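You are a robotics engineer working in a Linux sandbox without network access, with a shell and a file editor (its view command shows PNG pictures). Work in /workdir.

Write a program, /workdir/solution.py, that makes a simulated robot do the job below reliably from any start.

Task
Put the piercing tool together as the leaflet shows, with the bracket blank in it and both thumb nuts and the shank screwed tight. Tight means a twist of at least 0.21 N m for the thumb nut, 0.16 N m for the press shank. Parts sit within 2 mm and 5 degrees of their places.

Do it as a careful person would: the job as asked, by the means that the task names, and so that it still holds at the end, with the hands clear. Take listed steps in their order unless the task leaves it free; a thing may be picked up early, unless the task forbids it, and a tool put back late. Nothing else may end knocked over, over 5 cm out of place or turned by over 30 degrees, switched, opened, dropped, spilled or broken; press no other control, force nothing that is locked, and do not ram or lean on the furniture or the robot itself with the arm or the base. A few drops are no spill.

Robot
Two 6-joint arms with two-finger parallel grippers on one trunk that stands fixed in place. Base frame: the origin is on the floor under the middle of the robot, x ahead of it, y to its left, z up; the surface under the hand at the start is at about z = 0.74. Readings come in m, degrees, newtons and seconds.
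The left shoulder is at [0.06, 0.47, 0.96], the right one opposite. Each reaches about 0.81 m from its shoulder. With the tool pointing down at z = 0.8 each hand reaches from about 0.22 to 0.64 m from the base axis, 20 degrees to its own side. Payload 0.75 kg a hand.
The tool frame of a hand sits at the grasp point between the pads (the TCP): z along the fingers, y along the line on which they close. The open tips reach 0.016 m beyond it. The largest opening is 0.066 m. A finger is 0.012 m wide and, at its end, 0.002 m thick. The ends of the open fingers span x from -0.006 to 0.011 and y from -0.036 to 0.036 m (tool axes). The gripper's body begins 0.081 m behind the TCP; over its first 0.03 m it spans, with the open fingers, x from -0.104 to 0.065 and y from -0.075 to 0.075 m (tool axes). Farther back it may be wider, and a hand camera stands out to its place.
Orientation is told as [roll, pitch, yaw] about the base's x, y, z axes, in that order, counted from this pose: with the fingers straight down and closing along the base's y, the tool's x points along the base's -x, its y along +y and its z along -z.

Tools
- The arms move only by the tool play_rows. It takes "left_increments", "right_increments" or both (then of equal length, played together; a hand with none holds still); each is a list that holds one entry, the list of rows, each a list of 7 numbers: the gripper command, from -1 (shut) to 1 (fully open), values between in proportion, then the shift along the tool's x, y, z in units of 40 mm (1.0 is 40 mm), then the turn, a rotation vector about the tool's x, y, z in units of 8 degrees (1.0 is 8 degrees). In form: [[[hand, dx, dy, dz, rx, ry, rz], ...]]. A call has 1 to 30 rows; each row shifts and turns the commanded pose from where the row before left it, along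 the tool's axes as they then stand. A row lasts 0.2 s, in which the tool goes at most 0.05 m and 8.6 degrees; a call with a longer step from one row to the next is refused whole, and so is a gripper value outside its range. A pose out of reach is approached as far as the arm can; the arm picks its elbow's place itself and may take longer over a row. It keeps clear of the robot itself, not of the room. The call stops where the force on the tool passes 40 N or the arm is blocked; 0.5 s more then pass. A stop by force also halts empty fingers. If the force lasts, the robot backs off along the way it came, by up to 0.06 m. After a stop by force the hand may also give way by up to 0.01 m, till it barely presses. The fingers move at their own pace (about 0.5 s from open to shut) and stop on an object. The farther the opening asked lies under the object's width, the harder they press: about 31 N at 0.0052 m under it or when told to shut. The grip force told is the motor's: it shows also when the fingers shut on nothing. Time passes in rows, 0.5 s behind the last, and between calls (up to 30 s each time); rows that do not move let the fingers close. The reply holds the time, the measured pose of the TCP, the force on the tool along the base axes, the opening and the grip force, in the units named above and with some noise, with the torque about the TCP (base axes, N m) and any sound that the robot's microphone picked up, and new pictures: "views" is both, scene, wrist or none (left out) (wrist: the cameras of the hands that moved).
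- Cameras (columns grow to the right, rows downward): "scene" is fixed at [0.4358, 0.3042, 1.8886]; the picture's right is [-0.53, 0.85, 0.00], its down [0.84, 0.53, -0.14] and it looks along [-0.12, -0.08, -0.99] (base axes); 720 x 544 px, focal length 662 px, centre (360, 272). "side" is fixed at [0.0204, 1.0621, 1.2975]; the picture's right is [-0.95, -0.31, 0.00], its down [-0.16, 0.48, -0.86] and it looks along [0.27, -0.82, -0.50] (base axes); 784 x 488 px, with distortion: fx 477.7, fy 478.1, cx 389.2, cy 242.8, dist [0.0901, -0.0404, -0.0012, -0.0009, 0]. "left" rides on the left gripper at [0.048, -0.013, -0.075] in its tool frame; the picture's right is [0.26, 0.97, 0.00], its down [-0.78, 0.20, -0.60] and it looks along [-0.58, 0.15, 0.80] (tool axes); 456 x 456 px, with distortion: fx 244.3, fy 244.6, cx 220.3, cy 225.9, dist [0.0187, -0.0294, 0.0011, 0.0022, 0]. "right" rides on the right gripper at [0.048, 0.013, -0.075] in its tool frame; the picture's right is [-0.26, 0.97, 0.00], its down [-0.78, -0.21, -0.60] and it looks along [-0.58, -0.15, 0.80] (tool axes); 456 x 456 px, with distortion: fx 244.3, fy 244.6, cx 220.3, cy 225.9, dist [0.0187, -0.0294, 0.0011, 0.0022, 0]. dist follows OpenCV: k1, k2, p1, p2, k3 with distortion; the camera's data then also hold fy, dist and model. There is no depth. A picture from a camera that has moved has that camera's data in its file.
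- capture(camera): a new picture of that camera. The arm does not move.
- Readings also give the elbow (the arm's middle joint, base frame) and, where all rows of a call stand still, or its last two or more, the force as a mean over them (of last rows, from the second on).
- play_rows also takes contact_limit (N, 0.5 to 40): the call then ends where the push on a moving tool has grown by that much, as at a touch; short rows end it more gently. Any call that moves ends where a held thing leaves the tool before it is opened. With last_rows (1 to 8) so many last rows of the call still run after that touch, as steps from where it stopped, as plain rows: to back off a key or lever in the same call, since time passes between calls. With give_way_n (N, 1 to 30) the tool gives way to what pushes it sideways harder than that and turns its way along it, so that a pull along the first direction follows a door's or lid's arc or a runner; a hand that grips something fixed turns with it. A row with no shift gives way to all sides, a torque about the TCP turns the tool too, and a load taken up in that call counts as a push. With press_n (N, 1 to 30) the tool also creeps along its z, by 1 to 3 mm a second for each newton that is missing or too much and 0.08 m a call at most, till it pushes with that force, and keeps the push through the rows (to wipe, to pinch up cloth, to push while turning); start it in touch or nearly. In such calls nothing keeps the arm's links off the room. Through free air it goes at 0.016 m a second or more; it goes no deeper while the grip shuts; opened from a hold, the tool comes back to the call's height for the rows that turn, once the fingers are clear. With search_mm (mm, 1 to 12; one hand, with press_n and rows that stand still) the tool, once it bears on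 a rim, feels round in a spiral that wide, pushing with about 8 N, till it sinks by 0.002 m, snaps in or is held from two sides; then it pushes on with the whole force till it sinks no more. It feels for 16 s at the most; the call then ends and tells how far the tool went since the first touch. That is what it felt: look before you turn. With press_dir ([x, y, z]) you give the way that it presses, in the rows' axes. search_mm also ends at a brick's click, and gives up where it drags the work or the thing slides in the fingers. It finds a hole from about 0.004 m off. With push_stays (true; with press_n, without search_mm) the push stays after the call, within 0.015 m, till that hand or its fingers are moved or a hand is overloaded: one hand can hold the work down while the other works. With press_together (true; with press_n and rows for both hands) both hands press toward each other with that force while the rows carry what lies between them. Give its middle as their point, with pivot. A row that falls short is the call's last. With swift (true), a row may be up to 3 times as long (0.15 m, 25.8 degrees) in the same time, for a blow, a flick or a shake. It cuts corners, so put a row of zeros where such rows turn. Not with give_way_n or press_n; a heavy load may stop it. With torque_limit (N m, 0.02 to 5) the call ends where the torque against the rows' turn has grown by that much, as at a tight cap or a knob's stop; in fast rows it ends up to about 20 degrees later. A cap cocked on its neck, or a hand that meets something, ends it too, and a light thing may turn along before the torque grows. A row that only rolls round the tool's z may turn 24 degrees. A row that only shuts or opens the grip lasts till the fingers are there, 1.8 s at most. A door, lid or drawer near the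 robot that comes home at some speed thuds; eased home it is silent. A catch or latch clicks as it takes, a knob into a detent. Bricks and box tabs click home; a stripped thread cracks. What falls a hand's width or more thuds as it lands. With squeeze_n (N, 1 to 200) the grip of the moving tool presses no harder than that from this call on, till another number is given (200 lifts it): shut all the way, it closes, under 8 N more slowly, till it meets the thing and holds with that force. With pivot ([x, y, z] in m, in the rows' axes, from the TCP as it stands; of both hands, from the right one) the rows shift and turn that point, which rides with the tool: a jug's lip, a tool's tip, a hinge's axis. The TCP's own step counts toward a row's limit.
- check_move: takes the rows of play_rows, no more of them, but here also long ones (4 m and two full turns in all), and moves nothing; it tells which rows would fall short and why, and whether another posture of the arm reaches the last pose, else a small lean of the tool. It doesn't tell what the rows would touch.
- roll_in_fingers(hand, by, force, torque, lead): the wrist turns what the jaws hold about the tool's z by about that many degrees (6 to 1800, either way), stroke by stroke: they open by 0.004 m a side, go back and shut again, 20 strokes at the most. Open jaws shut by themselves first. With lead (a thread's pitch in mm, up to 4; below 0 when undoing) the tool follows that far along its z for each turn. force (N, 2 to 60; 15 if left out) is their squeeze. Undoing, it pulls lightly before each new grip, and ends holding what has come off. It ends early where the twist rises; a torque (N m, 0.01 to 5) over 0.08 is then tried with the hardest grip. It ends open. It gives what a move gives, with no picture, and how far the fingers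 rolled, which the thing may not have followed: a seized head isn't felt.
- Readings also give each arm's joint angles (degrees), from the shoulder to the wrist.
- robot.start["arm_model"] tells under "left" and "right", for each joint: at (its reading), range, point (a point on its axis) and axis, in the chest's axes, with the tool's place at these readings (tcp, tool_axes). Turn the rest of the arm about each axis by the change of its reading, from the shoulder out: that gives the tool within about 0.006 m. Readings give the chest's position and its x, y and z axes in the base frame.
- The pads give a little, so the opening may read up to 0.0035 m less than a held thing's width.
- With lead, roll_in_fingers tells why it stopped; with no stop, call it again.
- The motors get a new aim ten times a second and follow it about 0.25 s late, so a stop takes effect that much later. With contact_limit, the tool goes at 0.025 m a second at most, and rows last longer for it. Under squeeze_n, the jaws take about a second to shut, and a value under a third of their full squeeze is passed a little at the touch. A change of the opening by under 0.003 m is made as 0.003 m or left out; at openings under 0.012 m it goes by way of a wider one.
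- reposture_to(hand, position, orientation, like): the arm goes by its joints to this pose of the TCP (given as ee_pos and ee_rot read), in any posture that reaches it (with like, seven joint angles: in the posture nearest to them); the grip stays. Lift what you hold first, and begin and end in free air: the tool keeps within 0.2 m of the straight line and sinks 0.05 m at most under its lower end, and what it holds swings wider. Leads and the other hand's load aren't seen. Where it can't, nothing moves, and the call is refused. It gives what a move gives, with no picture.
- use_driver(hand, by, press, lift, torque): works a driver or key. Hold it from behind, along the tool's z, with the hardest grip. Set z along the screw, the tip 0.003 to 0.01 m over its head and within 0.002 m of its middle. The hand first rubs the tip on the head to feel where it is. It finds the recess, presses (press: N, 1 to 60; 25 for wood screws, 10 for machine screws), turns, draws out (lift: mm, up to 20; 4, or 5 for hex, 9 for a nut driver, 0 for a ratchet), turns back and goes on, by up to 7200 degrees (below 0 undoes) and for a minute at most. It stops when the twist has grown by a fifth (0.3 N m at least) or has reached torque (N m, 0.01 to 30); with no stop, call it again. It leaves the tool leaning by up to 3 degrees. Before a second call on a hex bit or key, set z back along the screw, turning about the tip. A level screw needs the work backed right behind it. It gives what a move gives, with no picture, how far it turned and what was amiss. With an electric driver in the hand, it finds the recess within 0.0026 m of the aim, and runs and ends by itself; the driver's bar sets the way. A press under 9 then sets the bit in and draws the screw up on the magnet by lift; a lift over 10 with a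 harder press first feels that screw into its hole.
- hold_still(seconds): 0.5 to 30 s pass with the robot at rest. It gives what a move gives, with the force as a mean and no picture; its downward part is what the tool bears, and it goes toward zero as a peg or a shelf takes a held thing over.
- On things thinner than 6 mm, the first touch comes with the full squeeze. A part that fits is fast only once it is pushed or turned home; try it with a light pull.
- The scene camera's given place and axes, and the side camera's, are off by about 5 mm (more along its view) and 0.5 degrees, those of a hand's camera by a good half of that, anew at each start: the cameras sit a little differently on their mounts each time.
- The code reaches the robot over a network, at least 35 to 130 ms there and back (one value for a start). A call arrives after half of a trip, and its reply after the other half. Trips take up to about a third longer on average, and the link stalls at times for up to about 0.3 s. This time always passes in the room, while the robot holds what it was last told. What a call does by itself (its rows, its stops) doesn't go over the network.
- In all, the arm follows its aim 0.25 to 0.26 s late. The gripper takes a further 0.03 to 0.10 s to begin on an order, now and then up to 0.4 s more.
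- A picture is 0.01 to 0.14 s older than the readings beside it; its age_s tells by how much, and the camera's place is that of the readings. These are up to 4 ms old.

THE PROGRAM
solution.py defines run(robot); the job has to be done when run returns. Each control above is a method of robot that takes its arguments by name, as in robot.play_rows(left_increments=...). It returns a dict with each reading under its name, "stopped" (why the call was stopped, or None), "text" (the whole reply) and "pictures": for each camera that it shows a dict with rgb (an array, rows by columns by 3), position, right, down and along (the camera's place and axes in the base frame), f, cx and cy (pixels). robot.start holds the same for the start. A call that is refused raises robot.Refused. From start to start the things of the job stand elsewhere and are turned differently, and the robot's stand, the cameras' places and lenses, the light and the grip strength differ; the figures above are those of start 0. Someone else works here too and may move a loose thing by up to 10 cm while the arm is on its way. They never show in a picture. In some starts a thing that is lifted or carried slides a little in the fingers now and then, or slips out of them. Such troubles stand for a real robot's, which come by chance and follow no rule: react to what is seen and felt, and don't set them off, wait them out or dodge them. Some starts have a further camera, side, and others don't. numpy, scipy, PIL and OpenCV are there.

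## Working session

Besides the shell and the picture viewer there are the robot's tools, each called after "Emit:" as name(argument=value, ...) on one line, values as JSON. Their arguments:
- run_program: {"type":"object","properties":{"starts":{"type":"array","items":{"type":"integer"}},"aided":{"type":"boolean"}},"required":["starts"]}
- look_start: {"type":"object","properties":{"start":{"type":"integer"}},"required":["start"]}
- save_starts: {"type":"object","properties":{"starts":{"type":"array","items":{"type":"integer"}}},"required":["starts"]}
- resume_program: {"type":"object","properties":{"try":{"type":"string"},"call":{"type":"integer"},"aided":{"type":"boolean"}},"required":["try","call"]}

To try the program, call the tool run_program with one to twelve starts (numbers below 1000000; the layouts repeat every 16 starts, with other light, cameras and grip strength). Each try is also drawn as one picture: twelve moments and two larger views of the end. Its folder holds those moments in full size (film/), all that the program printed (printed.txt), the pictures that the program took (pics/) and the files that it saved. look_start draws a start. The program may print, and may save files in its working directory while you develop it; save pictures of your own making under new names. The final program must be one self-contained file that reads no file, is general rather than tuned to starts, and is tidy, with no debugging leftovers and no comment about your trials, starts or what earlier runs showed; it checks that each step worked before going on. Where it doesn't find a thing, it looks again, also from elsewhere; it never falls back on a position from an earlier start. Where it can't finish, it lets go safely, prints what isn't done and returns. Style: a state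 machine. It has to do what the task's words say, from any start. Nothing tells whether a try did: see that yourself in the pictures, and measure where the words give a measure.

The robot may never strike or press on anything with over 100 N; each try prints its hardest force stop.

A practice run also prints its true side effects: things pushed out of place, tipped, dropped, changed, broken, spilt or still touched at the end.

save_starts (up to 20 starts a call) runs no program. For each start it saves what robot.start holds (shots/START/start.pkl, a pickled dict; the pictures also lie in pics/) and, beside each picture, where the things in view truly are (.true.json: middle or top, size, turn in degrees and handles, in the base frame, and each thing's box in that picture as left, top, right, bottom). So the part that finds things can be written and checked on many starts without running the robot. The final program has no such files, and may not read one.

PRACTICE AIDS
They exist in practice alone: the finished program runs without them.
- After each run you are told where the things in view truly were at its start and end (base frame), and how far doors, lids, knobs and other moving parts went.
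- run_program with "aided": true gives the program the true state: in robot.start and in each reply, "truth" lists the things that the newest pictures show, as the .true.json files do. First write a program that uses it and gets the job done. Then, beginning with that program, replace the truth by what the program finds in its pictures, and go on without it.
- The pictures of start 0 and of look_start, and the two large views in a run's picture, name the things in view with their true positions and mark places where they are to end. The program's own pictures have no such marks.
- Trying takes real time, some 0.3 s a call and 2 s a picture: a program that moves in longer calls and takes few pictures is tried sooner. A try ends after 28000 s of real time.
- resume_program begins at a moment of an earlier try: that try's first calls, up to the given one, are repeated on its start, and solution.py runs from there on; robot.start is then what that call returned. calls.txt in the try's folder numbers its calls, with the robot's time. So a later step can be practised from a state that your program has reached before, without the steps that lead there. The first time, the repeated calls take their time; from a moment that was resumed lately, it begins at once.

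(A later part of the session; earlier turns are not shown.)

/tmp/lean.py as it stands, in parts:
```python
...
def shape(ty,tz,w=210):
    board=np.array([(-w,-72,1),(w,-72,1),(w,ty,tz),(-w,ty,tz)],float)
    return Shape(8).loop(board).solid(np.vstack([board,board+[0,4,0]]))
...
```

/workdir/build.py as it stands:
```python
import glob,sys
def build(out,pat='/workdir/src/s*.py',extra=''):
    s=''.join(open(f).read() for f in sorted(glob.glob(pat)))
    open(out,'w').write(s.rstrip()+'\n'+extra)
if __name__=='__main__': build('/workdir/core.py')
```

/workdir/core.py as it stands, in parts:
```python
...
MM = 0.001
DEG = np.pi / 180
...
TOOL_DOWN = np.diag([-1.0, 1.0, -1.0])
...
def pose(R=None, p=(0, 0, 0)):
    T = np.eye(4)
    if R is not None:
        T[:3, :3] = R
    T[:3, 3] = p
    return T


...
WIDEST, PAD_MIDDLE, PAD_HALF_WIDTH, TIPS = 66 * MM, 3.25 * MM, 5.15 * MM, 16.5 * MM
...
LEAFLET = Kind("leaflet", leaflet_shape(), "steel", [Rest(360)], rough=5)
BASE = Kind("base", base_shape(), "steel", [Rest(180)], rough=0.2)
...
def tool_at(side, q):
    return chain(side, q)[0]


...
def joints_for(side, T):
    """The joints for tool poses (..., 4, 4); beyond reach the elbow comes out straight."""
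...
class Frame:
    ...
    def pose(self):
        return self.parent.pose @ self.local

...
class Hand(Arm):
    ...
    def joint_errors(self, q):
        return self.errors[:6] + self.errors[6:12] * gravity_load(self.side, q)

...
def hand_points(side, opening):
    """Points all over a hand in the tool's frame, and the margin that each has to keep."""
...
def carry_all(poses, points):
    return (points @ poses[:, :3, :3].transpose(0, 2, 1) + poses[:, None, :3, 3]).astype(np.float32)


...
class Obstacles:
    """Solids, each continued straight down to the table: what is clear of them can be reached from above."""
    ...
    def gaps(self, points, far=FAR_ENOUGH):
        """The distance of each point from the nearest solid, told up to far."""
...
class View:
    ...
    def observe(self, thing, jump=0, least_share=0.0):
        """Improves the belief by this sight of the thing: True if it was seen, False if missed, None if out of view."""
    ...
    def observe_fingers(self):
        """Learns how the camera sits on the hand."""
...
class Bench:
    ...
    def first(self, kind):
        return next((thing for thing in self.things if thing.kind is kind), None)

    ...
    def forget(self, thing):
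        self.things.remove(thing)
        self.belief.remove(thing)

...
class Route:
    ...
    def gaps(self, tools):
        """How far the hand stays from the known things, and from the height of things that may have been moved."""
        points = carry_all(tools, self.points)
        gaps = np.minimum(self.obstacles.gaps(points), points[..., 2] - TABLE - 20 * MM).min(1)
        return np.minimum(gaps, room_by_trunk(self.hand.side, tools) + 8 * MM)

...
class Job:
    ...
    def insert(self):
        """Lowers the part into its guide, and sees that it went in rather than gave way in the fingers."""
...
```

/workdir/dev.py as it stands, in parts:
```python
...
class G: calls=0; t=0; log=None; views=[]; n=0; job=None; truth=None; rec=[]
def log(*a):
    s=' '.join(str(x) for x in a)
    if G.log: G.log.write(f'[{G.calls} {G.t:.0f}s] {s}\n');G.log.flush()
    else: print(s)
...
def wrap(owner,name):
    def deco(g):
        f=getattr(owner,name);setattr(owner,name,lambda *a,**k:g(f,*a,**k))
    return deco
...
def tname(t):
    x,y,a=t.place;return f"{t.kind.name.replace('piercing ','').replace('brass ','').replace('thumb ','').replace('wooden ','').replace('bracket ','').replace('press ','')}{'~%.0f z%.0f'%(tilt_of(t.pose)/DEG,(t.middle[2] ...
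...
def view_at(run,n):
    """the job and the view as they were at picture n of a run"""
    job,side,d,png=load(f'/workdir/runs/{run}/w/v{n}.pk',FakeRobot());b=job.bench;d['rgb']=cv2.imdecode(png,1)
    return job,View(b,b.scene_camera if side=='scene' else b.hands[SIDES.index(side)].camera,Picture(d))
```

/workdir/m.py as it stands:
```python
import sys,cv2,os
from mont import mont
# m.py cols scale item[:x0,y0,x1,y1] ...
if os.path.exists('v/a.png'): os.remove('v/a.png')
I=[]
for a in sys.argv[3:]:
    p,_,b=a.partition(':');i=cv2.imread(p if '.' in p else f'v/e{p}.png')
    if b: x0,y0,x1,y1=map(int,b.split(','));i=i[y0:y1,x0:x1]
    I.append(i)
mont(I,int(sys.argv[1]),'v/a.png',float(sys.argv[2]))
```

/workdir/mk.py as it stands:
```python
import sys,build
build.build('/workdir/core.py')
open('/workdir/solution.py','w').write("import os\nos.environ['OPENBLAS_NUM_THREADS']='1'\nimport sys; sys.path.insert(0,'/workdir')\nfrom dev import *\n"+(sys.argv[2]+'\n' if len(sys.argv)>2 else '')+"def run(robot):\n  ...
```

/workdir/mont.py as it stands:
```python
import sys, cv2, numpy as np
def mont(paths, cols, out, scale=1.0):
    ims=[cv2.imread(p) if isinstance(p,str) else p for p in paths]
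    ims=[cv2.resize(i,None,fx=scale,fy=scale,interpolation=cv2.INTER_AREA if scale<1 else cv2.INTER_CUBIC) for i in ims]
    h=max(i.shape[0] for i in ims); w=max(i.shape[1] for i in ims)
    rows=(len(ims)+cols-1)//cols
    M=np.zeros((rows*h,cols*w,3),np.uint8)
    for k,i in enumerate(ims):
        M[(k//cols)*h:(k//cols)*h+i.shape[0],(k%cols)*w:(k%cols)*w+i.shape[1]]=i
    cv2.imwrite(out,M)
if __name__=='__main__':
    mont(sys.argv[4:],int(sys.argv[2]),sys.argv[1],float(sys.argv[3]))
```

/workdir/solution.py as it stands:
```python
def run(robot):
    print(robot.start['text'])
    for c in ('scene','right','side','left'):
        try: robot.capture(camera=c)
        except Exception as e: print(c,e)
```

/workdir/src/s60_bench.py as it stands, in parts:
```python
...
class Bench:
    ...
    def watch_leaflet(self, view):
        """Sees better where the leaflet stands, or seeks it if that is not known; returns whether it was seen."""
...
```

Emit:
resume_program(try="073_start172", call=652)

```text
start 172: the program ran to its end; ended at 1198 s after 4 calls; force stops 1, the hardest at 40 N; side effects: die set leaflet is still touched; picture: runs/077_start172/film.png
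truly, at the start (base frame, m): die plate middle [0.249, 0.217, 0.759], turned -47.0 degrees; bracket blank middle [0.247, 0.405, 0.75], turned 86.0 degrees; punch plate middle [0.546, 0.506, 0.745], turned 91.0 degrees; top plate middle [0.566, -0.219, 0.753], turned 40.0 degrees; die bush middle [0.311, 0.389, 0.747], turned -44.0 degrees; brass spacer middle [0.444, 0.56, 0.75], turned 101.0 degrees; die spring middle [0.459, 0.427, 0.759], turned 16.0 degrees; piercing punch middle [0.276, -0.125, 0.745], turned -115.0 degrees; die bush middle [0.214, 0.601, 0.747], turned 149.0 degrees; brass spacer middle [0.394, 0.406, 0.75], turned -11.0 degrees; die spring middle [0.362, 0.333, 0.759], turned 165.0 degrees; piercing punch middle [0.416, -0.055, 0.745], turned 159.0 degrees; thumb nut middle [0.425, -0.237, 0.747], turned 107.0 degrees; thumb nut middle [0.317, -0.052, 0.747], turned 27.0 degrees; press shank middle [0.306, -0.183, 0.753], turned 77.0 degrees; leaflet middle [0.586, 0.119, 0.883], turned -80.0 degrees
truly, at the end (base frame, m): die plate middle [0.386, 0.154, 0.777], turned -90.0 degrees; bracket blank middle [0.386, 0.155, 0.782], turned -90.0 degrees; punch plate middle [0.385, 0.154, 0.821], turned -90.0 degrees; top plate middle [0.566, -0.219, 0.753], turned 40.0 degrees; brass spacer middle [0.385, 0.07, 0.768], turned -78.0 degrees; die spring middle [0.386, 0.071, 0.797], turned 91.0 degrees; piercing punch middle [0.385, 0.113, 0.812], turned 113.0 degrees; brass spacer middle [0.385, 0.238, 0.768], turned 5.0 degrees; die spring middle [0.386, 0.238, 0.797], turned -155.0 degrees; piercing punch middle [0.416, -0.055, 0.745], turned 159.0 degrees; thumb nut middle [0.425, -0.237, 0.747], turned 107.0 degrees; thumb nut middle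 [0.317, -0.052, 0.747], turned 27.0 degrees; press shank middle [0.306, -0.183, 0.753], turned 77.0 degrees; leaflet middle [0.602, 0.123, 0.889], turned -79.0 degrees
t: 1197.6
left_ee_pos: [0.049, 0.7224, 1.0408]
left_ee_rot: [6.2, -0.5, 87.3]
left_contact_force: [-0.3, 0.0, 0.2]
left_ft_torque: [0.03, 0.0, -0.02]
left_opening: 0.0657
left_grasp_force: 0.1
left_joint angles: [-87.6, -20.5, 0.0, 114.8, -6.2, 85.2, 0.2]
left_elbow: [0.0581, 0.4209, 1.2619]
right_ee_pos: [0.6092, -0.1194, 0.889]
right_ee_rot: [-21.5, 33.0, 178.7]
right_contact_force: [-3.4, -1.6, 2.4]
right_ft_torque: [0.18, -0.09, 0.12]
right_opening: 0.066
right_grasp_force: 0.0
right_joint angles: [32.1, 41.6, 0.0, 67.8, 2.9, 31.9, -155.1]
right_elbow: [0.2671, -0.341, 1.1449]
right joints allow a turn about the tool's z of: [330.0, -20.0]
chest position: [-0.0003, -0.0, 0.96]
chest axes: [[1.0, 0.0, 0.0002], [0.0, 1.0, 0.0], [-0.0002, 0.0, 1.0]]
stops so far: 1, the hardest at 40 N
stopped in row 15 (right hand): the force on the tool passed its limit at 40 N (the readings are from after the stop); the commanded pose is now the measured one
```

Emit:
resume_program(try="073_start172", call=663)

```text
start 172: the program ran to its end; ended at 1223 s after 4 calls; force stops 2, the hardest at 40 N; side effects: die set leaflet is still touched; picture: runs/078_start172/film.png
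truly, at the start (base frame, m): die plate middle [0.249, 0.217, 0.759], turned -47.0 degrees; bracket blank middle [0.247, 0.405, 0.75], turned 86.0 degrees; punch plate middle [0.546, 0.506, 0.745], turned 91.0 degrees; top plate middle [0.566, -0.219, 0.753], turned 40.0 degrees; die bush middle [0.311, 0.389, 0.747], turned -44.0 degrees; brass spacer middle [0.444, 0.56, 0.75], turned 101.0 degrees; die spring middle [0.459, 0.427, 0.759], turned 16.0 degrees; piercing punch middle [0.276, -0.125, 0.745], turned -115.0 degrees; die bush middle [0.214, 0.601, 0.747], turned 149.0 degrees; brass spacer middle [0.394, 0.406, 0.75], turned -11.0 degrees; die spring middle [0.362, 0.333, 0.759], turned 165.0 degrees; piercing punch middle [0.416, -0.055, 0.745], turned 159.0 degrees; thumb nut middle [0.425, -0.237, 0.747], turned 107.0 degrees; thumb nut middle [0.317, -0.052, 0.747], turned 27.0 degrees; press shank middle [0.306, -0.183, 0.753], turned 77.0 degrees; leaflet middle [0.586, 0.119, 0.883], turned -80.0 degrees
truly, at the end (base frame, m): die plate middle [0.386, 0.154, 0.777], turned -90.0 degrees; bracket blank middle [0.386, 0.155, 0.782], turned -90.0 degrees; punch plate middle [0.385, 0.154, 0.821], turned -90.0 degrees; top plate middle [0.566, -0.219, 0.753], turned 40.0 degrees; brass spacer middle [0.385, 0.07, 0.768], turned -78.0 degrees; piercing punch middle [0.385, 0.113, 0.812], turned 113.0 degrees; brass spacer middle [0.385, 0.238, 0.768], turned 5.0 degrees; die spring middle [0.386, 0.238, 0.797], turned -155.0 degrees; thumb nut middle [0.425, -0.237, 0.747], turned 107.0 degrees; thumb nut middle [0.317, -0.052, 0.747], turned 27.0 degrees; press shank middle [0.306, -0.183, 0.753], turned 77.0 degrees; leaflet middle [0.622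, 0.138, 0.891], turned -84.0 degrees
t: 1223.0
left_ee_pos: [0.0489, 0.7224, 1.0408]
left_ee_rot: [6.2, -0.6, 87.3]
left_contact_force: [-0.3, 0.0, 0.2]
left_ft_torque: [0.03, 0.0, -0.02]
left_opening: 0.0657
left_grasp_force: 0.1
left_joint angles: [-87.6, -20.5, 0.0, 114.8, -6.2, 85.2, 0.2]
left_elbow: [0.0581, 0.4209, 1.2619]
right_ee_pos: [0.6112, -0.102, 0.8768]
right_ee_rot: [24.1, -35.4, -1.6]
right_contact_force: [-4.3, -0.4, 1.8]
right_ft_torque: [0.16, -0.05, 0.12]
right_opening: 0.066
right_grasp_force: 0.0
right_joint angles: [33.1, 43.7, 0.0, 67.8, 4.5, 26.7, 23.6]
right_elbow: [0.2701, -0.333, 1.1359]
right joints allow a turn about the tool's z of: [150.0, -200.0]
chest position: [-0.0002, -0.0, 0.96]
chest axes: [[1.0, 0.0, 0.0002], [0.0, 1.0, 0.0], [-0.0002, 0.0, 1.0]]
stops so far: 2, the hardest at 40 N
stopped in row 7 (right hand): the force on the tool passed its limit at 40 N (the readings are from after the stop); the commanded pose is now the measured one
```

```bash
cd /workdir && ls runs/077_start172/pics | tail -12; python m.py 2 0.9 $(ls runs/077_start172/pics/*_scene.png | tail -1) $(ls runs/077_start172/pics/*_right.png | tail -1) $(ls runs/078_start172/pics/*_scene.png | tail -1) $(ls runs/078_start172/pics/*_right.png | tail -1); cat src/s40*.py src/s42*.py; sed -n 58,83p src/s55*.py
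```

```text
707_scene.json
707_scene.png
708_right.json
708_right.png
709_side.json
709_side.png
710_left.json
710_left.png
# ------------------------------------------------------------------ kinematics

SIDES = ("left", "right")
SHOULDER = {"left": np.array([0.06, 0.47, 0.96]), "right": np.array([0.06, -0.47, 0.96])}
UPPER_ARM, FOREARM, HAND = np.array([0.06, 0.0, 0.3]), 0.3, 0.1997
ELBOW_STRAIGHT = np.arctan2(UPPER_ARM[0], UPPER_ARM[2])
LOWEST_JOINTS = np.array([-120, -70, 20, -130, 15, -168]) * DEG
HIGHEST_JOINTS = np.array([120, 68.5, 160, 130, 122, 168]) * DEG
LIFTING_LIMIT = 12.5  # N m on the shoulder


def chain(side, q):
    """The tool's pose at the joints q, with a point on each joint's axis and the axes."""
    waist = rot_z(q[0])
    upper = waist @ rot_y(q[1])
    fore = upper @ rot_y(q[2])
    rolled = fore @ rot_z(q[3])
    R = rolled @ rot_y(q[4]) @ rot_z(q[5])
    shoulder = SHOULDER[side]
    elbow = shoulder + upper @ UPPER_ARM
    wrist = elbow + FOREARM * fore[:, 2]
    return (pose(R, wrist + HAND * R[:, 2]), np.array([shoulder, shoulder, elbow, wrist, wrist, wrist]),
            np.array([UP, waist[:, 1], waist[:, 1], fore[:, 2], rolled[:, 1], R[:, 2]]))


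def tool_at(side, q):
    return chain(side, q)[0]


def jacobian(side, q):
    T, points, axes = chain(side, q)
    return np.vstack([np.cross(axes, T[:3, 3] - points).T, axes.T])


def joints_for(side, T):
    """The joints for tool poses (..., 4, 4); beyond reach the elbow comes out straight."""
    R = T[..., :3, :3]
    wrist = T[..., :3, 3] - HAND * R[..., 2] - SHOULDER[side]
    upper = length(UPPER_ARM)
    bend = np.arccos(np.clip(((wrist ** 2).sum(-1) - upper ** 2 - FOREARM ** 2) / (2 * upper * FOREARM), -1, 1))
    waist = np.arctan2(wrist[..., 1], wrist[..., 0])
    shoulder = (np.arctan2(np.hypot(wrist[..., 0], wrist[..., 1]), wrist[..., 2]) - ELBOW_STRAIGHT
                - np.arctan2(FOREARM * np.sin(bend), upper + FOREARM * np.cos(bend)))
    elbow = bend + ELBOW_STRAIGHT
    cw, sw, cp, sp = np.cos(waist), np.sin(waist), np.cos(shoulder + elbow), np.sin(shoulder + elbow)
    fore = np.stack([np.stack([cw * cp, sw * cp, -sp], -1), np.stack([-sw, cw, 0 * cw], -1),
                     np.stack([cw * sp, sw * sp, cp], -1)], -2)
    M = fore @ R
    return np.stack([waist, shoulder, elbow, np.arctan2(M[..., 1, 2], M[..., 0, 2]),
                     np.arccos(np.clip(M[..., 2, 2], -1, 1)), np.arctan2(M[..., 2, 1], -M[..., 2, 0])], -1)


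def strain(q):
    """What a posture costs: little in the middle of the joints' ranges, infinity beyond them."""
    room = np.minimum(q - LOWEST_JOINTS, HIGHEST_JOINTS - q)
    comfort = np.array([10, 8, 20, 70, 25, 25]) * DEG
    return np.where(room.min(-1) < 0, np.inf, (np.clip(1 - room / comfort, 0, 1) ** 2).sum(-1))


def shoulder_load(q, payload):
    """The torque (N m) on the shoulder in postures (..., 6) with a payload (N) in the hand."""
    _, shoulder, elbow, roll, pitch, _ = np.moveaxis(q, -1, 0)
    to_elbow = length(UPPER_ARM) * np.sin(shoulder + ELBOW_STRAIGHT)
    to_wrist = to_elbow + FOREARM * np.sin(shoulder + elbow)
    to_tool = to_wrist + HAND * (np.sin(shoulder + elbow) * np.cos(pitch) + np.cos(shoulder + elbow) * np.cos(roll) * np.sin(pitch))
    return 8.5 * (to_elbow + to_wrist) + (3.07 + payload) * to_tool


def gravity_load(side, q):
    """The torques (N m) that the arm's own weight puts on its joints."""
    T, points, axes = chain(side, q)
    shoulder, elbow, wrist = points[1:4]
    masses = ((0.79, shoulder + 0.75 * (elbow - shoulder), 2), (0.32, elbow + 0.35 * (wrist - elbow), 3),
              (0.41, elbow + 0.84 * (wrist - elbow), 4), (0.12, wrist + 0.047 * T[:3, 2], 5),
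              (0.6, wrist + 0.095 * T[:3, 2] - 0.015 * T[:3, 0], 6))
    load = np.zeros(6)
    for mass, centre, carried_by in masses:
        arms = centre - points[:carried_by]
        load[:carried_by] += 9.81 * mass * (axes[:carried_by, 1] * arms[:, 0] - axes[:carried_by, 0] * arms[:, 1])
    return load


# ------------------------------------------------------------------ the robot's own body (mm)

TRUNK = Shape(50).box(-330, 168, -640, 640, 775, 835)
HAND_BODY = Shape(50).box(-104, 65, -75, 75, -111, -81).box(-130, 45, -45, 45, -215, -111)


def arm_shape(side, q):
    """Rough solids round the links of an arm, in the base frame."""
    T, points, _ = chain(side, q)
    shape, cube = Shape(), 45 * (np.indices((2, 2, 2)).reshape(3, -1).T * 2 - 1)
    for a, b in ((points[0] - 0.1 * UP, points[0]), points[1:3], points[2:4]):
        shape.solid(np.vstack([a / MM + cube, b / MM + cube]))
    for corners, _ in HAND_BODY.solids + finger_shape(WIDEST).solids:
        shape.solid(carry(T, corners) / MM)
    return shape


            self.groups.append(((corners.min(0) - margin) * [1, 1, 0], corners.max(0) + margin, solids))

    def gaps(self, points, far=FAR_ENOUGH):
        """The distance of each point from the nearest solid, told up to far."""
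        flat = points.reshape(-1, 3)
        gaps, least, most = np.full(len(flat), far, np.float32), flat.min(0) - far, flat.max(0) + far
        x, y, z = np.ascontiguousarray(flat.T)
        for low, high, solids in self.groups:
            if (low < most).all() and (high > least).all():
                near = np.nonzero((z < high[2] + far) & (x > low[0] - far) & (x < high[0] + far)
                                  & (y > low[1] - far) & (y < high[1] + far))[0]
                close = flat[near].T
                gaps[near] = np.min([gaps[near]] + [(planes[:, :3] @ close + planes[:, 3:]).max(0) for planes in solids], 0)
        return gaps.reshape(points.shape[:-1])

    def crowding(self, side, opening, tools, least=0.5 * MM):
        """What it costs to have the hand at each of the poses: infinity where it keeps less than the least gap."""
        points, margins = hand_points(side, opening)
        points = carry_all(tools, points)
        gaps, by_trunk = self.gaps(points, 12 * MM), room_by_trunk(side, tools)
        closeness = np.maximum(1 - (gaps - margins) / (8 * MM), 0) ** 2
        over_table = (points[..., 2] - TABLE - 2.5 * margins).min(1)
        costs = 2 * closeness.max(1) ** 2 + 0.1 * closeness.sum(1) + 4 * np.maximum(1 - by_trunk / (12 * MM), 0) ** 2
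        return np.where((gaps.min(1) < least) | (over_table < 0.3 * MM) | (by_trunk < 0), np.inf, costs)
```

View /workdir/v/a.png

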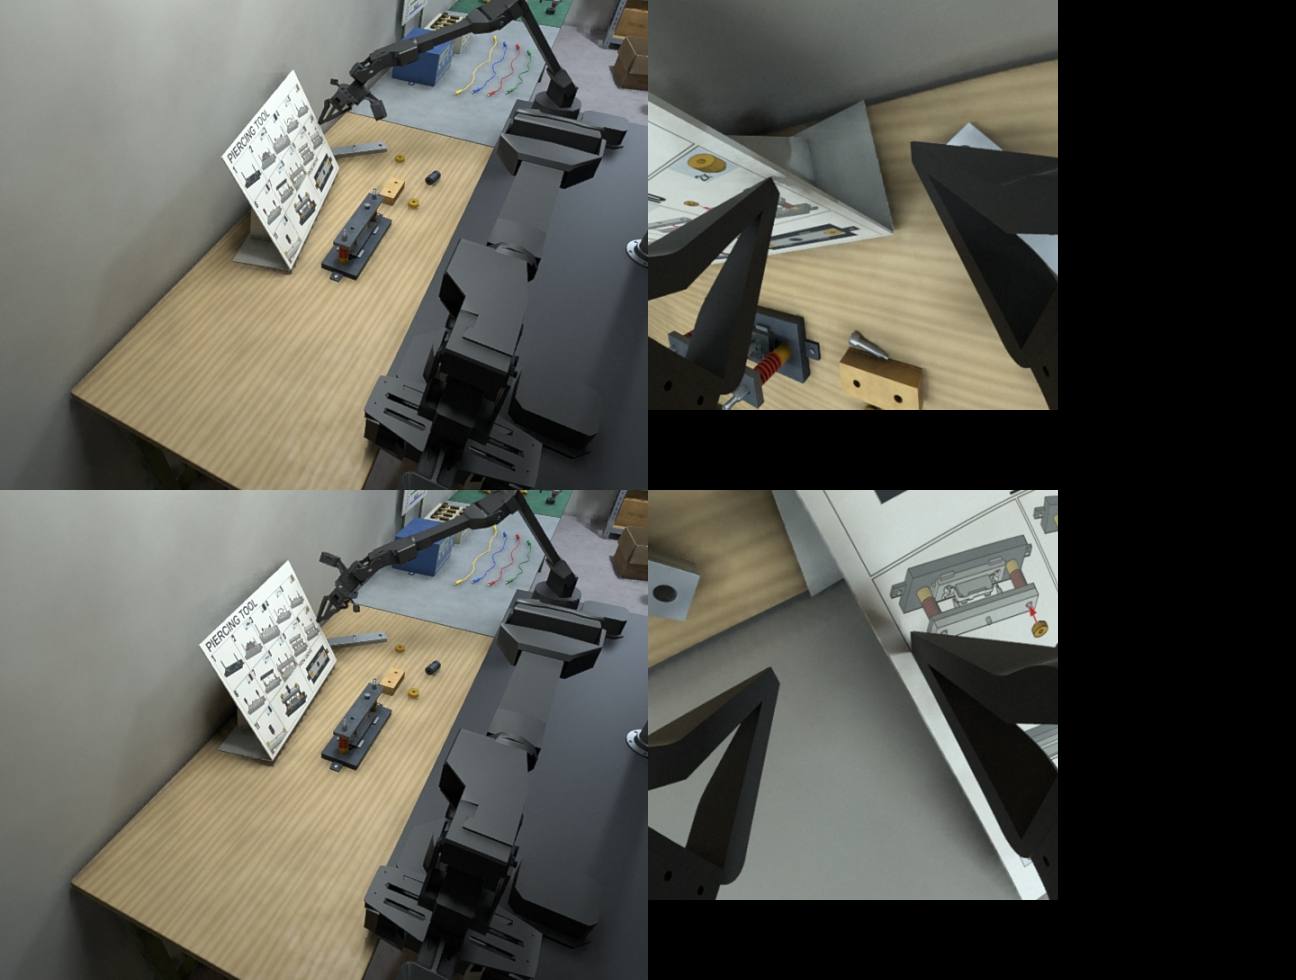

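```bash
cd /workdir && cat src/s65*.py
```

```text
# ------------------------------------------------------------------ planning how a part gets to its seat

LOOK_RISE, HOVER = 45 * MM, 8 * MM
COST_OF_A_STOP, STEEPEST, SKEW = 4.0, 56 * DEG, 14 * DEG
PALM = np.array([(-8, -3, 6, 11), (-72.3, -75.3, -75.3, -72.3)]) * MM  # x and z of the tool, as far as a post gets in between the fingers


def spins(kind, upright):
    """The turns about its own axis that leave a part as it is, and its y axis level."""
    angles = np.arange(0, 360, 15) if kind.round and upright else [0] if kind.period > np.pi else [0, 180]
    return np.array([pose(rot_z(angle * DEG)) for angle in angles])


def skewed(tools, point, angle):
    """The tool poses, turned about the vertical through that point of theirs."""
    turned = pose(rot_z(angle)) @ tools
    turned[..., :3, 3] += (tools - turned)[..., :3, :] @ [*point, 1]
    return turned


def posture_costs(side, tools, rise, payload=0.0):
    """What it costs the arm to be at the tool poses and to rise from there."""
    q = joints_for(side, tools)
    cost = strain(q) + strain(joints_for(side, raised(tools, rise)))
    cost += 3 * np.clip(shoulder_load(q, payload) - LIFTING_LIMIT + 0.7, 0, None) ** 2
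    slant = np.arccos(np.clip(-tools[..., 2, 2], -1, 1))
    cost += (slant / (32 * DEG)) ** 2 + (np.maximum(slant - STEEPEST, 0) / (1.5 * DEG)) ** 2
    return np.where(slant > STEEPEST + 8 * DEG, np.inf, cost)


def holding_costs(side, tools, rise, payload, obstacles, opening, least=0.5 * MM):
    cost = posture_costs(side, tools, rise, payload)
    possible = np.isfinite(cost)
    if possible.any():
        cost[possible] += obstacles.crowding(side, opening, tools[possible], least)
    return cost


def aiming_costs(side, tools):
    """An arm that is stretched out is unsteady, and a camera that looks flat misjudges how far away things are."""
    bend = joints_for(side, tools)[..., 2] - ELBOW_STRAIGHT
    steepness = np.maximum(-tools[..., 2, :3] @ [-0.5, 0, 0.87], 0.3)
    return 0.25 / np.sin(np.clip(bend, 5 * DEG, 90 * DEG)) ** 2 + 0.5 * (1 / steepness ** 2 - 1)


def free_to_turn(side, tools, q, obstacles, opening, least_bend=32 * DEG, most_load=LIFTING_LIMIT):
    """Whether the open hand may pass through each of a round of tool poses, with the joints q, as it turns a screw."""
    points = hand_points(side, opening)[0]
    free = np.minimum(q - LOWEST_JOINTS, HIGHEST_JOINTS - q).min(-1) > 3 * DEG
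    free &= (np.abs(q - np.roll(q, 1, -2)).max(-1) < np.pi) & (q[..., 2] > least_bend) & (shoulder_load(q, 0) < most_load)
    if free.any():
        free[free] = obstacles.gaps(carry_all(tools[free], points[points[:, 2] < 0]), 12 * MM).min(1) > 6 * MM
    return free


def held_off(seat, step, tools):
    """By how much the palm on the post beside a bush's seat keeps the hand over these poses."""
    if step.kind is not BUSH:
        return 0.0
    post = carry(seat @ inverse(step.place), np.array([np.sign(step.place[0, 3]) * POST_X, 0, POST_TOP]) * MM)
    x, _, z = np.einsum("...ji,...j->i...", tools[..., :3, :3], post - tools[..., :3, 3])
    return np.maximum(np.interp(x, *PALM) - z, 0) / np.cos(tilt_of(tools))


class Leg:
    """One carry: the hand takes the part, turned by spin, at a grasp of the grip; to its seat, or to a stop (rest, place) on the table."""

    def __init__(self, thing, hand, spin, skew, grip, grasp, stop, cost):
        self.thing, self.hand, self.spin, self.skew, self.grip, self.grasp = thing, hand, spin, skew, grip, grasp
        self.stop, self.cost = stop, cost
        self.origin = thing.rest, thing.place

    @property
    def tool(self):
        """The tool's pose on the part where that lies."""
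        return skewed(self.thing.pose @ self.spin @ self.grasp, self.grip.pad, self.skew)

    @property
    def pivoted(self):
        """Whether the part has turned so far in the fingers that it needs a new grip."""
        return length(between(self.thing.local @ self.grasp, np.eye(4))[3:]) > 12 * DEG

    @property
    def hold(self):
        """The tool's pose on the part when that rests on the table, which lays a pivoted part flat again."""
        return self.grasp if self.pivoted else inverse(self.thing.local)


class Planner:
    """Finds the cheapest way of a loose part to a step's seat, if need be with stops on the table for a new grip.

    The earlier steps are those that are still to be done before this one. A hold is a hand with one grasp.
    """

    def __init__(self, bench, thing, step, failures=(), earlier=()):
        self.bench, self.thing, self.step, self.kind, self.failures = bench, thing, step, thing.kind, failures
        self.obstacles = bench.obstacles(thing)
        self.later_obstacles = bench.obstacles(thing, earlier) if earlier else self.obstacles

    def table_costs(self, side, tools, grip, obstacles=None):
        return holding_costs(side, tools, LOOK_RISE, self.kind.weight, obstacles or self.obstacles, grip.to_take)

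    def _spins(self, rest):
        return spins(self.kind, rest.period == 0)

    def _for_each_hold(self, costs_of, grips=None):
        return np.concatenate([costs_of(side, grip) for side in SIDES for grip in grips or self.kind.grips])

    def seat_costs(self, side, grip, grasps, least_gap=1 * MM):
        """For each grasp and each turn of the part on its seat."""
        step = self.step
        tools = raised(self.bench.seat_of(step) @ spins(self.kind, True) @ grasps[:, None], step.drop)
        rise = step.entry + HOVER - step.drop
        cost = holding_costs(side, tools, rise, self.kind.weight, self.later_obstacles, grip.to_let_go, least_gap)
        entering, possible = raised(tools, step.entry - step.drop), np.isfinite(cost)
        cost += aiming_costs(side, entering)
        if self.kind is BUSH and possible.any():  # a post stands between the shut fingers
            cost[possible] += self.later_obstacles.crowding(side, grip.width, entering[possible], least_gap)
        along_base = tools[..., :3, 0] @ self.bench.first(BASE).pose[:3, 0]
        if self.kind is BUSH:  # the camera belongs over the die's block, which only the fingers' steeper flank clears
            cost[along_base * step.seat[0, 3] > 0] = np.inf
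            short = held_off(self.bench.seat_of(step), step, tools)
            cost += np.where(short < 3.2 * MM, (short / MM) ** 2, np.inf) + (tilt_of(tools) / (12 * DEG)) ** 2
        elif self.kind.round:  # looking along the base, the camera cannot tell how far along it the hand is
            cost += 1.5 * along_base ** 2
        if step.torque:
            q = joints_for(side, tools)
            free = free_to_turn(side, raised(tools, 3.5 * MM - step.drop), q, self.later_obstacles, grip.to_take)
            ahead, behind = (np.cumprod([np.roll(free, way * k, 1) for k in range(1, 9)], 0).sum(0) for way in (1, -1))
            cost += 12 / (1 + ahead) + 60 / (2 + ahead + behind) - 4.6  # short strokes are slow; a short first one may miss the thread
            cost += 4 * (tilt_of(tools) > 1 * DEG) + (q[..., 5] + np.pi) / (2 * np.pi)
        return cost + (tilt_of(tools) / (32 * DEG)) ** 2

    def _ways_to_take(self, grips):
        """The part's spins as it lies, each also with the hand askew: shutting fingers set a little right, pressing ones need not."""
        most = 0 if not self.thing.rest.period or self.kind.weight >= 2 else 4 if isinstance(grips[0], Press) else 1
        return [(spin, k * SKEW) for k in sorted(range(most, -most - 1, -1), key=abs) for spin in self._spins(self.thing.rest)]

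    def _taking_costs(self, obstacles, grips=None):
        """For each hold and each way to take the part."""
        def costs_of(side, grip):
            tools = np.stack([skewed(self.thing.pose @ spin @ grip.tools, grip.pad, skew) for spin, skew in ways], 1)
            costs = self.table_costs(side, tools, grip, obstacles) + 3 * (grip is not self.kind.grip)
            costs += [4 * abs(skew) / SKEW for _, skew in ways]
            for failed in self.failures:
                alike = np.einsum("...ij,ij->...", tools[..., :3, :3], failed[:3, :3]) > 1 + 2 * np.cos(20 * DEG)
                costs += 1.5 * (alike & (np.linalg.norm(tools[..., :3, 3] - failed[:3, 3], axis=-1) < 40 * MM))
            return costs

        ways = self._ways_to_take(grips or self.kind.grips)
        return self._for_each_hold(costs_of, grips)

    def _stops(self):
        """The rests and places where the part has room on bare table, and what each costs."""
        clear = cv2.erode((self.bench.top & ~self.bench.unseen).astype(np.uint8), disc(24 * MM)) > 0
        strange = cv2.morphologyEx(self.bench.strange.astype(np.uint8), cv2.MORPH_OPEN, disc(4 * MM))
        clear &= cv2.dilate(strange, disc(14 * MM)) == 0
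        spots = [(x, y) for x in np.arange(0.215, 0.56, 0.022) for y in np.arange(-0.2, 0.46, 0.022)]
        stops, costs = [], []
        for rest in [rest for rest in self.kind.rests if np.isfinite(rest.toll)]:
            places = [(x, y, yaw) for x, y in spots for yaw in np.arange(0, rest.period + 1e-9, rest.period / 12 or 1)[:12]]
            points = carry_all(np.array([rest.at(*place) for place in places]), part_points(self.kind.shape)[::2])
            cells = np.round((points[..., :2] - MAP_CORNER) / CELL).astype(int)
            on_table = np.nonzero(clear[cells[..., 0], cells[..., 1]].all(1))[0]
            gaps = self.obstacles.gaps(points[on_table]).min(1) if len(on_table) else []
            for k, gap in zip(on_table, gaps):
                if gap > 6 * MM:
                    stops.append((rest, places[k]))
                    failed = sum(length(tool[:2, 3] - places[k][:2]) < 50 * MM for tool in self.failures)
                    by_trunk = max(0.0, 0.29 - places[k][0]) / 0.04
                    way = length(self.thing.middle[:2] - places[k][:2]) / 0.3
                    costs.append(COST_OF_A_STOP + rest.toll + 1.5 * (1 - gap / FAR_ENOUGH) ** 2 + by_trunk + failed + way)
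        return stops, np.array(costs)

    def _holds_at(self, stops, costs_of):
        """What each hold costs at each of the stops, which have one rest."""
        poses = np.array([rest.at(*place) for rest, place in stops])[:, None] @ self._spins(stops[0][0])
        return self._for_each_hold(lambda side, grip: costs_of(side, poses @ grip.tools[:, None, None], grip).min(2)).T

    def _by_way_of_stops(self, taking, seating, at_once):
        """The costs of finishing from each hold, and the first stop on the best way; None where that goes at once to the seat."""
        stops, stop_costs = self._stops()
        if not stops:
            return at_once, None
        groups = [[stop for stop in stops if stop[0] is rest] for rest in self.kind.rests]
        holds = np.vstack([self._holds_at(group, lambda side, tools, _: posture_costs(side, tools, LOOK_RISE, self.kind.weight))
                           for group in groups if group])
        checked = set()
        while True:
            finishing, choices = seating, []
            for straight in (seating, at_once):
                leaving = holds + finishing
                through = holds + (leaving.min(1) + stop_costs)[:, None]
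                choices.append((np.where(through.min(0) < straight, through.argmin(0), -1), leaving))
                finishing = np.minimum(straight, through.min(0))
            hold, way = (taking + finishing).argmin(), []
            for first_stops, leaving in reversed(choices):
                if first_stops[hold] < 0:
                    break
                way.append(first_stops[hold])
                hold = leaving[way[-1]].argmin()
            if checked.issuperset(way) or np.isinf((taking + finishing).min()):
                return finishing, stops[way[0]] if way else None
            for k in set(way) - checked:
                holds[k] = self._holds_at([stops[k]], functools.partial(self.table_costs, obstacles=self.later_obstacles))[0]
                checked.add(k)

    def way_out(self, leg):
        """A stop that is cheap to reach for the part in the hand; if there is none, the place where it was taken."""
        stops, costs = self._stops()
        for k, (rest, place) in enumerate(stops):
            costs[k] += posture_costs(leg.hand.side, rest.at(*place) @ self._spins(rest) @ leg.hold, LOOK_RISE, self.kind.weight).min()
        for k in np.argsort(costs)[:200]:
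            if np.isfinite(self.stop_pose(leg, stops[k])[0]):
                return stops[k]
        return leg.origin

    def stop_pose(self, leg, stop):
        """What it costs to set down the held part at a stop, and the part's pose there."""
        rest, place = stop
        poses = rest.at(*place) @ self._spins(rest)
        costs = self.table_costs(leg.hand.side, raised(poses @ leg.hold, 3 * MM), leg.grip)
        return costs.min(), poses[costs.argmin()]

    def _cheapest_leg(self, by_way, finishing, stop, grips):
        costs = by_way.min(1) + finishing
        best = costs.argmin()
        if np.isinf(costs[best]):
            return None
        hand, grip, grasp = [(hand, grip, grasp) for hand in self.bench.hands for grip in grips for grasp in grip.tools][best]
        return Leg(self.thing, hand, *self._ways_to_take(grips)[by_way[best].argmin()], grip, grasp, stop, costs[best])

    def _first_leg(self, by_way, early):
        seating = self._for_each_hold(lambda side, grip: self.seat_costs(side, grip, grip.tools).min(1) if grip.fits
                                      else np.full(len(grip.tools), np.inf))
        taking, finishing, stop = by_way.min(1), seating + (np.inf if early else 0), None
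        if (taking + finishing).min() > taking.min() + seating.min() + COST_OF_A_STOP:
            finishing, stop = self._by_way_of_stops(taking, seating, finishing)
        return self._cheapest_leg(by_way, finishing, stop, self.kind.grips)

    def first_leg(self):
        """The first carry of the cheapest way, else a hold by which to slide the part to a better place; None if there is neither."""
        leg = self._first_leg(self._taking_costs(self.obstacles), False)
        if leg is None:
            grips = [self.kind.ends or Press(self.kind.shape, self.thing.rest)]
            return self._cheapest_leg(self._taking_costs(self.obstacles, grips), 100.0, None, grips)
        return leg

    def early_leg(self):
        """A carry to a stop now, if the earlier steps would bar the way to the part where it lies; else None."""
        later = self._taking_costs(self.later_obstacles)
        if later.min() < 2.5:
            return None
        now = self._taking_costs(self.obstacles)
        if later.min() <= now.min() + 1.5:
            return None
        early, late = self._first_leg(now, True), self._first_leg(later, False)
        return early if early and (late is None or early.cost < late.cost - 1) else None
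```

```bash
cd /workdir && grep -E "leaflet" runs/076_start172/log.txt | cut -c1-130 | head; diff <(head -45 runs/076_start172/calls.txt | awk '{print $4}') <(head -45 runs/073_start172/calls.txt | awk '{print $4}') | head -3; cat > /tmp/c.py <<'E'
import sys; sys.path.insert(0,'/workdir')
import dev; from dev import *
import glob
run=sys.argv[1]
V=sorted(int(f.split('/v')[-1][:-3]) for f in glob.glob(f'/workdir/runs/{run}/w/v*.pk'))
j,v=view_at(run,V[-1]);b=j.bench;L=b.first(LEAFLET);print(tname(L),tname(b.first(BASE)), LEAFLET.shape.solids[0][0][2])
h=b.hands[1]
for p,r in (([0.6092,-0.1194,0.889],[-21.5,33.0,178.7]),([0.6112,-0.102,0.8768],[24.1,-35.4,-1.6])):
    T=pose(Rotation.from_euler('xyz',r,degrees=True).as_matrix()@TOOL_DOWN,p);q=joints_for('right',T);T=tool_at('right',q+h.joint_errors(q))
    print(T[:3,3]*1e3,'gap',Obstacles([(LEAFLET.shape,L.pose,10*MM)]).gaps(carry_all(T[None],hand_points('right',WIDEST)[0]),.1).min()*1e3)
E
python /tmp/c.py 076_start172; python build.py; python /tmp/c.py 075_start172
```

```text
[6 14s]    survey6 4.1s + leaflet(589,121,-79) base(387,154,-90) punch plate(551,504,91) die plate(253,210,133) block(388,-76,91) 
[9 28s]    see9 leaflet True 0.99 n164 d0.4 [ 1.1  0.2  0.   0.   0.  -1.4]
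[12 40s]    see12 leaflet True 0.98 n363 d0.3 [-1.   0.5 -0.2 -0.1 -0.1 -0.1]
[14 46s]    see14 leaflet True 0.83 n571 d1.3 [-1.8 -8.2  2.9 -0.  -0.1  0.2]
[19 63s]    see19 leaflet True 0.99 n206 d1.3 [ 5.6  1.2 -4.1  0.   0.  -0. ]
[21 70s]    see21 leaflet True 1.00 n50 d0.0 [ 0.1  0.   0.   0.   0.  -0. ]
[24 80s]    see24 leaflet True 0.99 n165 d0.9 [-0.6  4.4  2.2  0.1  0.1 -0.1]
leaflet(586,119,-80) base(385,155,-90) [0.2 0.  0.3]
[ 608.6 -117.2  889.2] gap -17.246023
[610.3 -99.9 877. ] gap -21.650583
leaflet(587,120,-80) base(386,154,-90) [0.2 0.  0.3]
[ 608.9 -116.8  889.4] gap -20.443947
[610.6 -99.4 877.1] gap -27.256817
```

```bash
cd /workdir && cat > /tmp/cal.py <<'E'
import os; os.environ['OPENBLAS_NUM_THREADS']='1'
import sys; sys.path.insert(0,'/workdir')
import dev; from dev import *
import glob,re
from multiprocessing import Pool
cv2.setNumThreads(1)
dev.log=lambda *a:None
def one(r):
    run=os.path.basename(r);t=open(r+'/log.txt').read();t=t[t.index('STATE calibrate'):t.index('STATE take_stock')];out=[]
    V=sorted(set(map(int,re.findall(r'see(\d+) base True',t))))
    for n in V:
        j,v=view_at(run,n);b=j.bench;v.observe_fingers();v.observe(b.first(BASE));L=b.first(LEAFLET);v.observe(L);old=L.place;b.forget(L)
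        if b.watch_leaflet(v): d=np.array(b.first(LEAFLET).place)-old;out.append('%.0f,%.0f,%.0f'%(d[0]*1e3,d[1]*1e3,d[2]/DEG))
        else: out.append('-')
    return run+' '+' '.join(out)
with Pool(2) as p: print('\n'.join(p.map(one,sorted(glob.glob('/workdir/runs/05[14]_start*'))+sorted(glob.glob('/workdir/runs/075_start*')))))
E
timeout 550 python /tmp/cal.py
cat > /tmp/hook2.txt <<'E'
@wrap(Bench,'watch_leaflet')
def _(f,b,v):
    r=G.state=='find_leaflet' and f(b,v)
    if G.state=='find_leaflet': print('look',v.id,r)
    return r
E
python mk.py "until=stop" "$(cat /tmp/hook.txt /tmp/hook2.txt)"
```

```text
051_start100 1,-0,0 169,34,-0 - - - -
051_start101 -9,-8,1 300,488,-28 - - - -
051_start102 - - 13,26,-5 - - -
051_start103 -14,-21,0 280,460,-27 - - - -
051_start106 7,8,-0 - - - - -
051_start108 - - 181,205,1 299,0,1 - -
051_start96 - 325,383,-17 - - - -
051_start97 - - 268,328,-20 - - -
051_start98 2,0,1 - - -4,-6,-0 - -
051_start99 - - 253,309,-6 - - -
054_start114 - -0,-0,-0 - -6,-5,-0 - -
054_start119 -13,-10,0 278,452,-26 -5,-6,0 - - -
054_start120 - - 11,13,-0 - - -
054_start121 - - 26,54,-7 - - -
054_start122 1,0,0 - - - - -
054_start123 292,304,-24 - - - - -
054_start124 - 1,-1,0 - 147,91,-3 - -
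054_start125 0,-0,-0 - - - - -
054_start126 - - 317,285,-3 - - -
054_start127 - - 190,196,1 - - -
075_start141 9,5,1 - - - - -
075_start160 - - -3,-2,-0 - - -
075_start170 -1,2,0 - - - - -
075_start172 - - - 306,11,0 - -
075_start178 -1,-0,-0 - - -4,-5,-0 - -
075_start28 - - - - - -
075_start44 - - 178,204,2 298,11,-0 - -
075_start58 7,6,-1 - - - - 191,-164,-2
```

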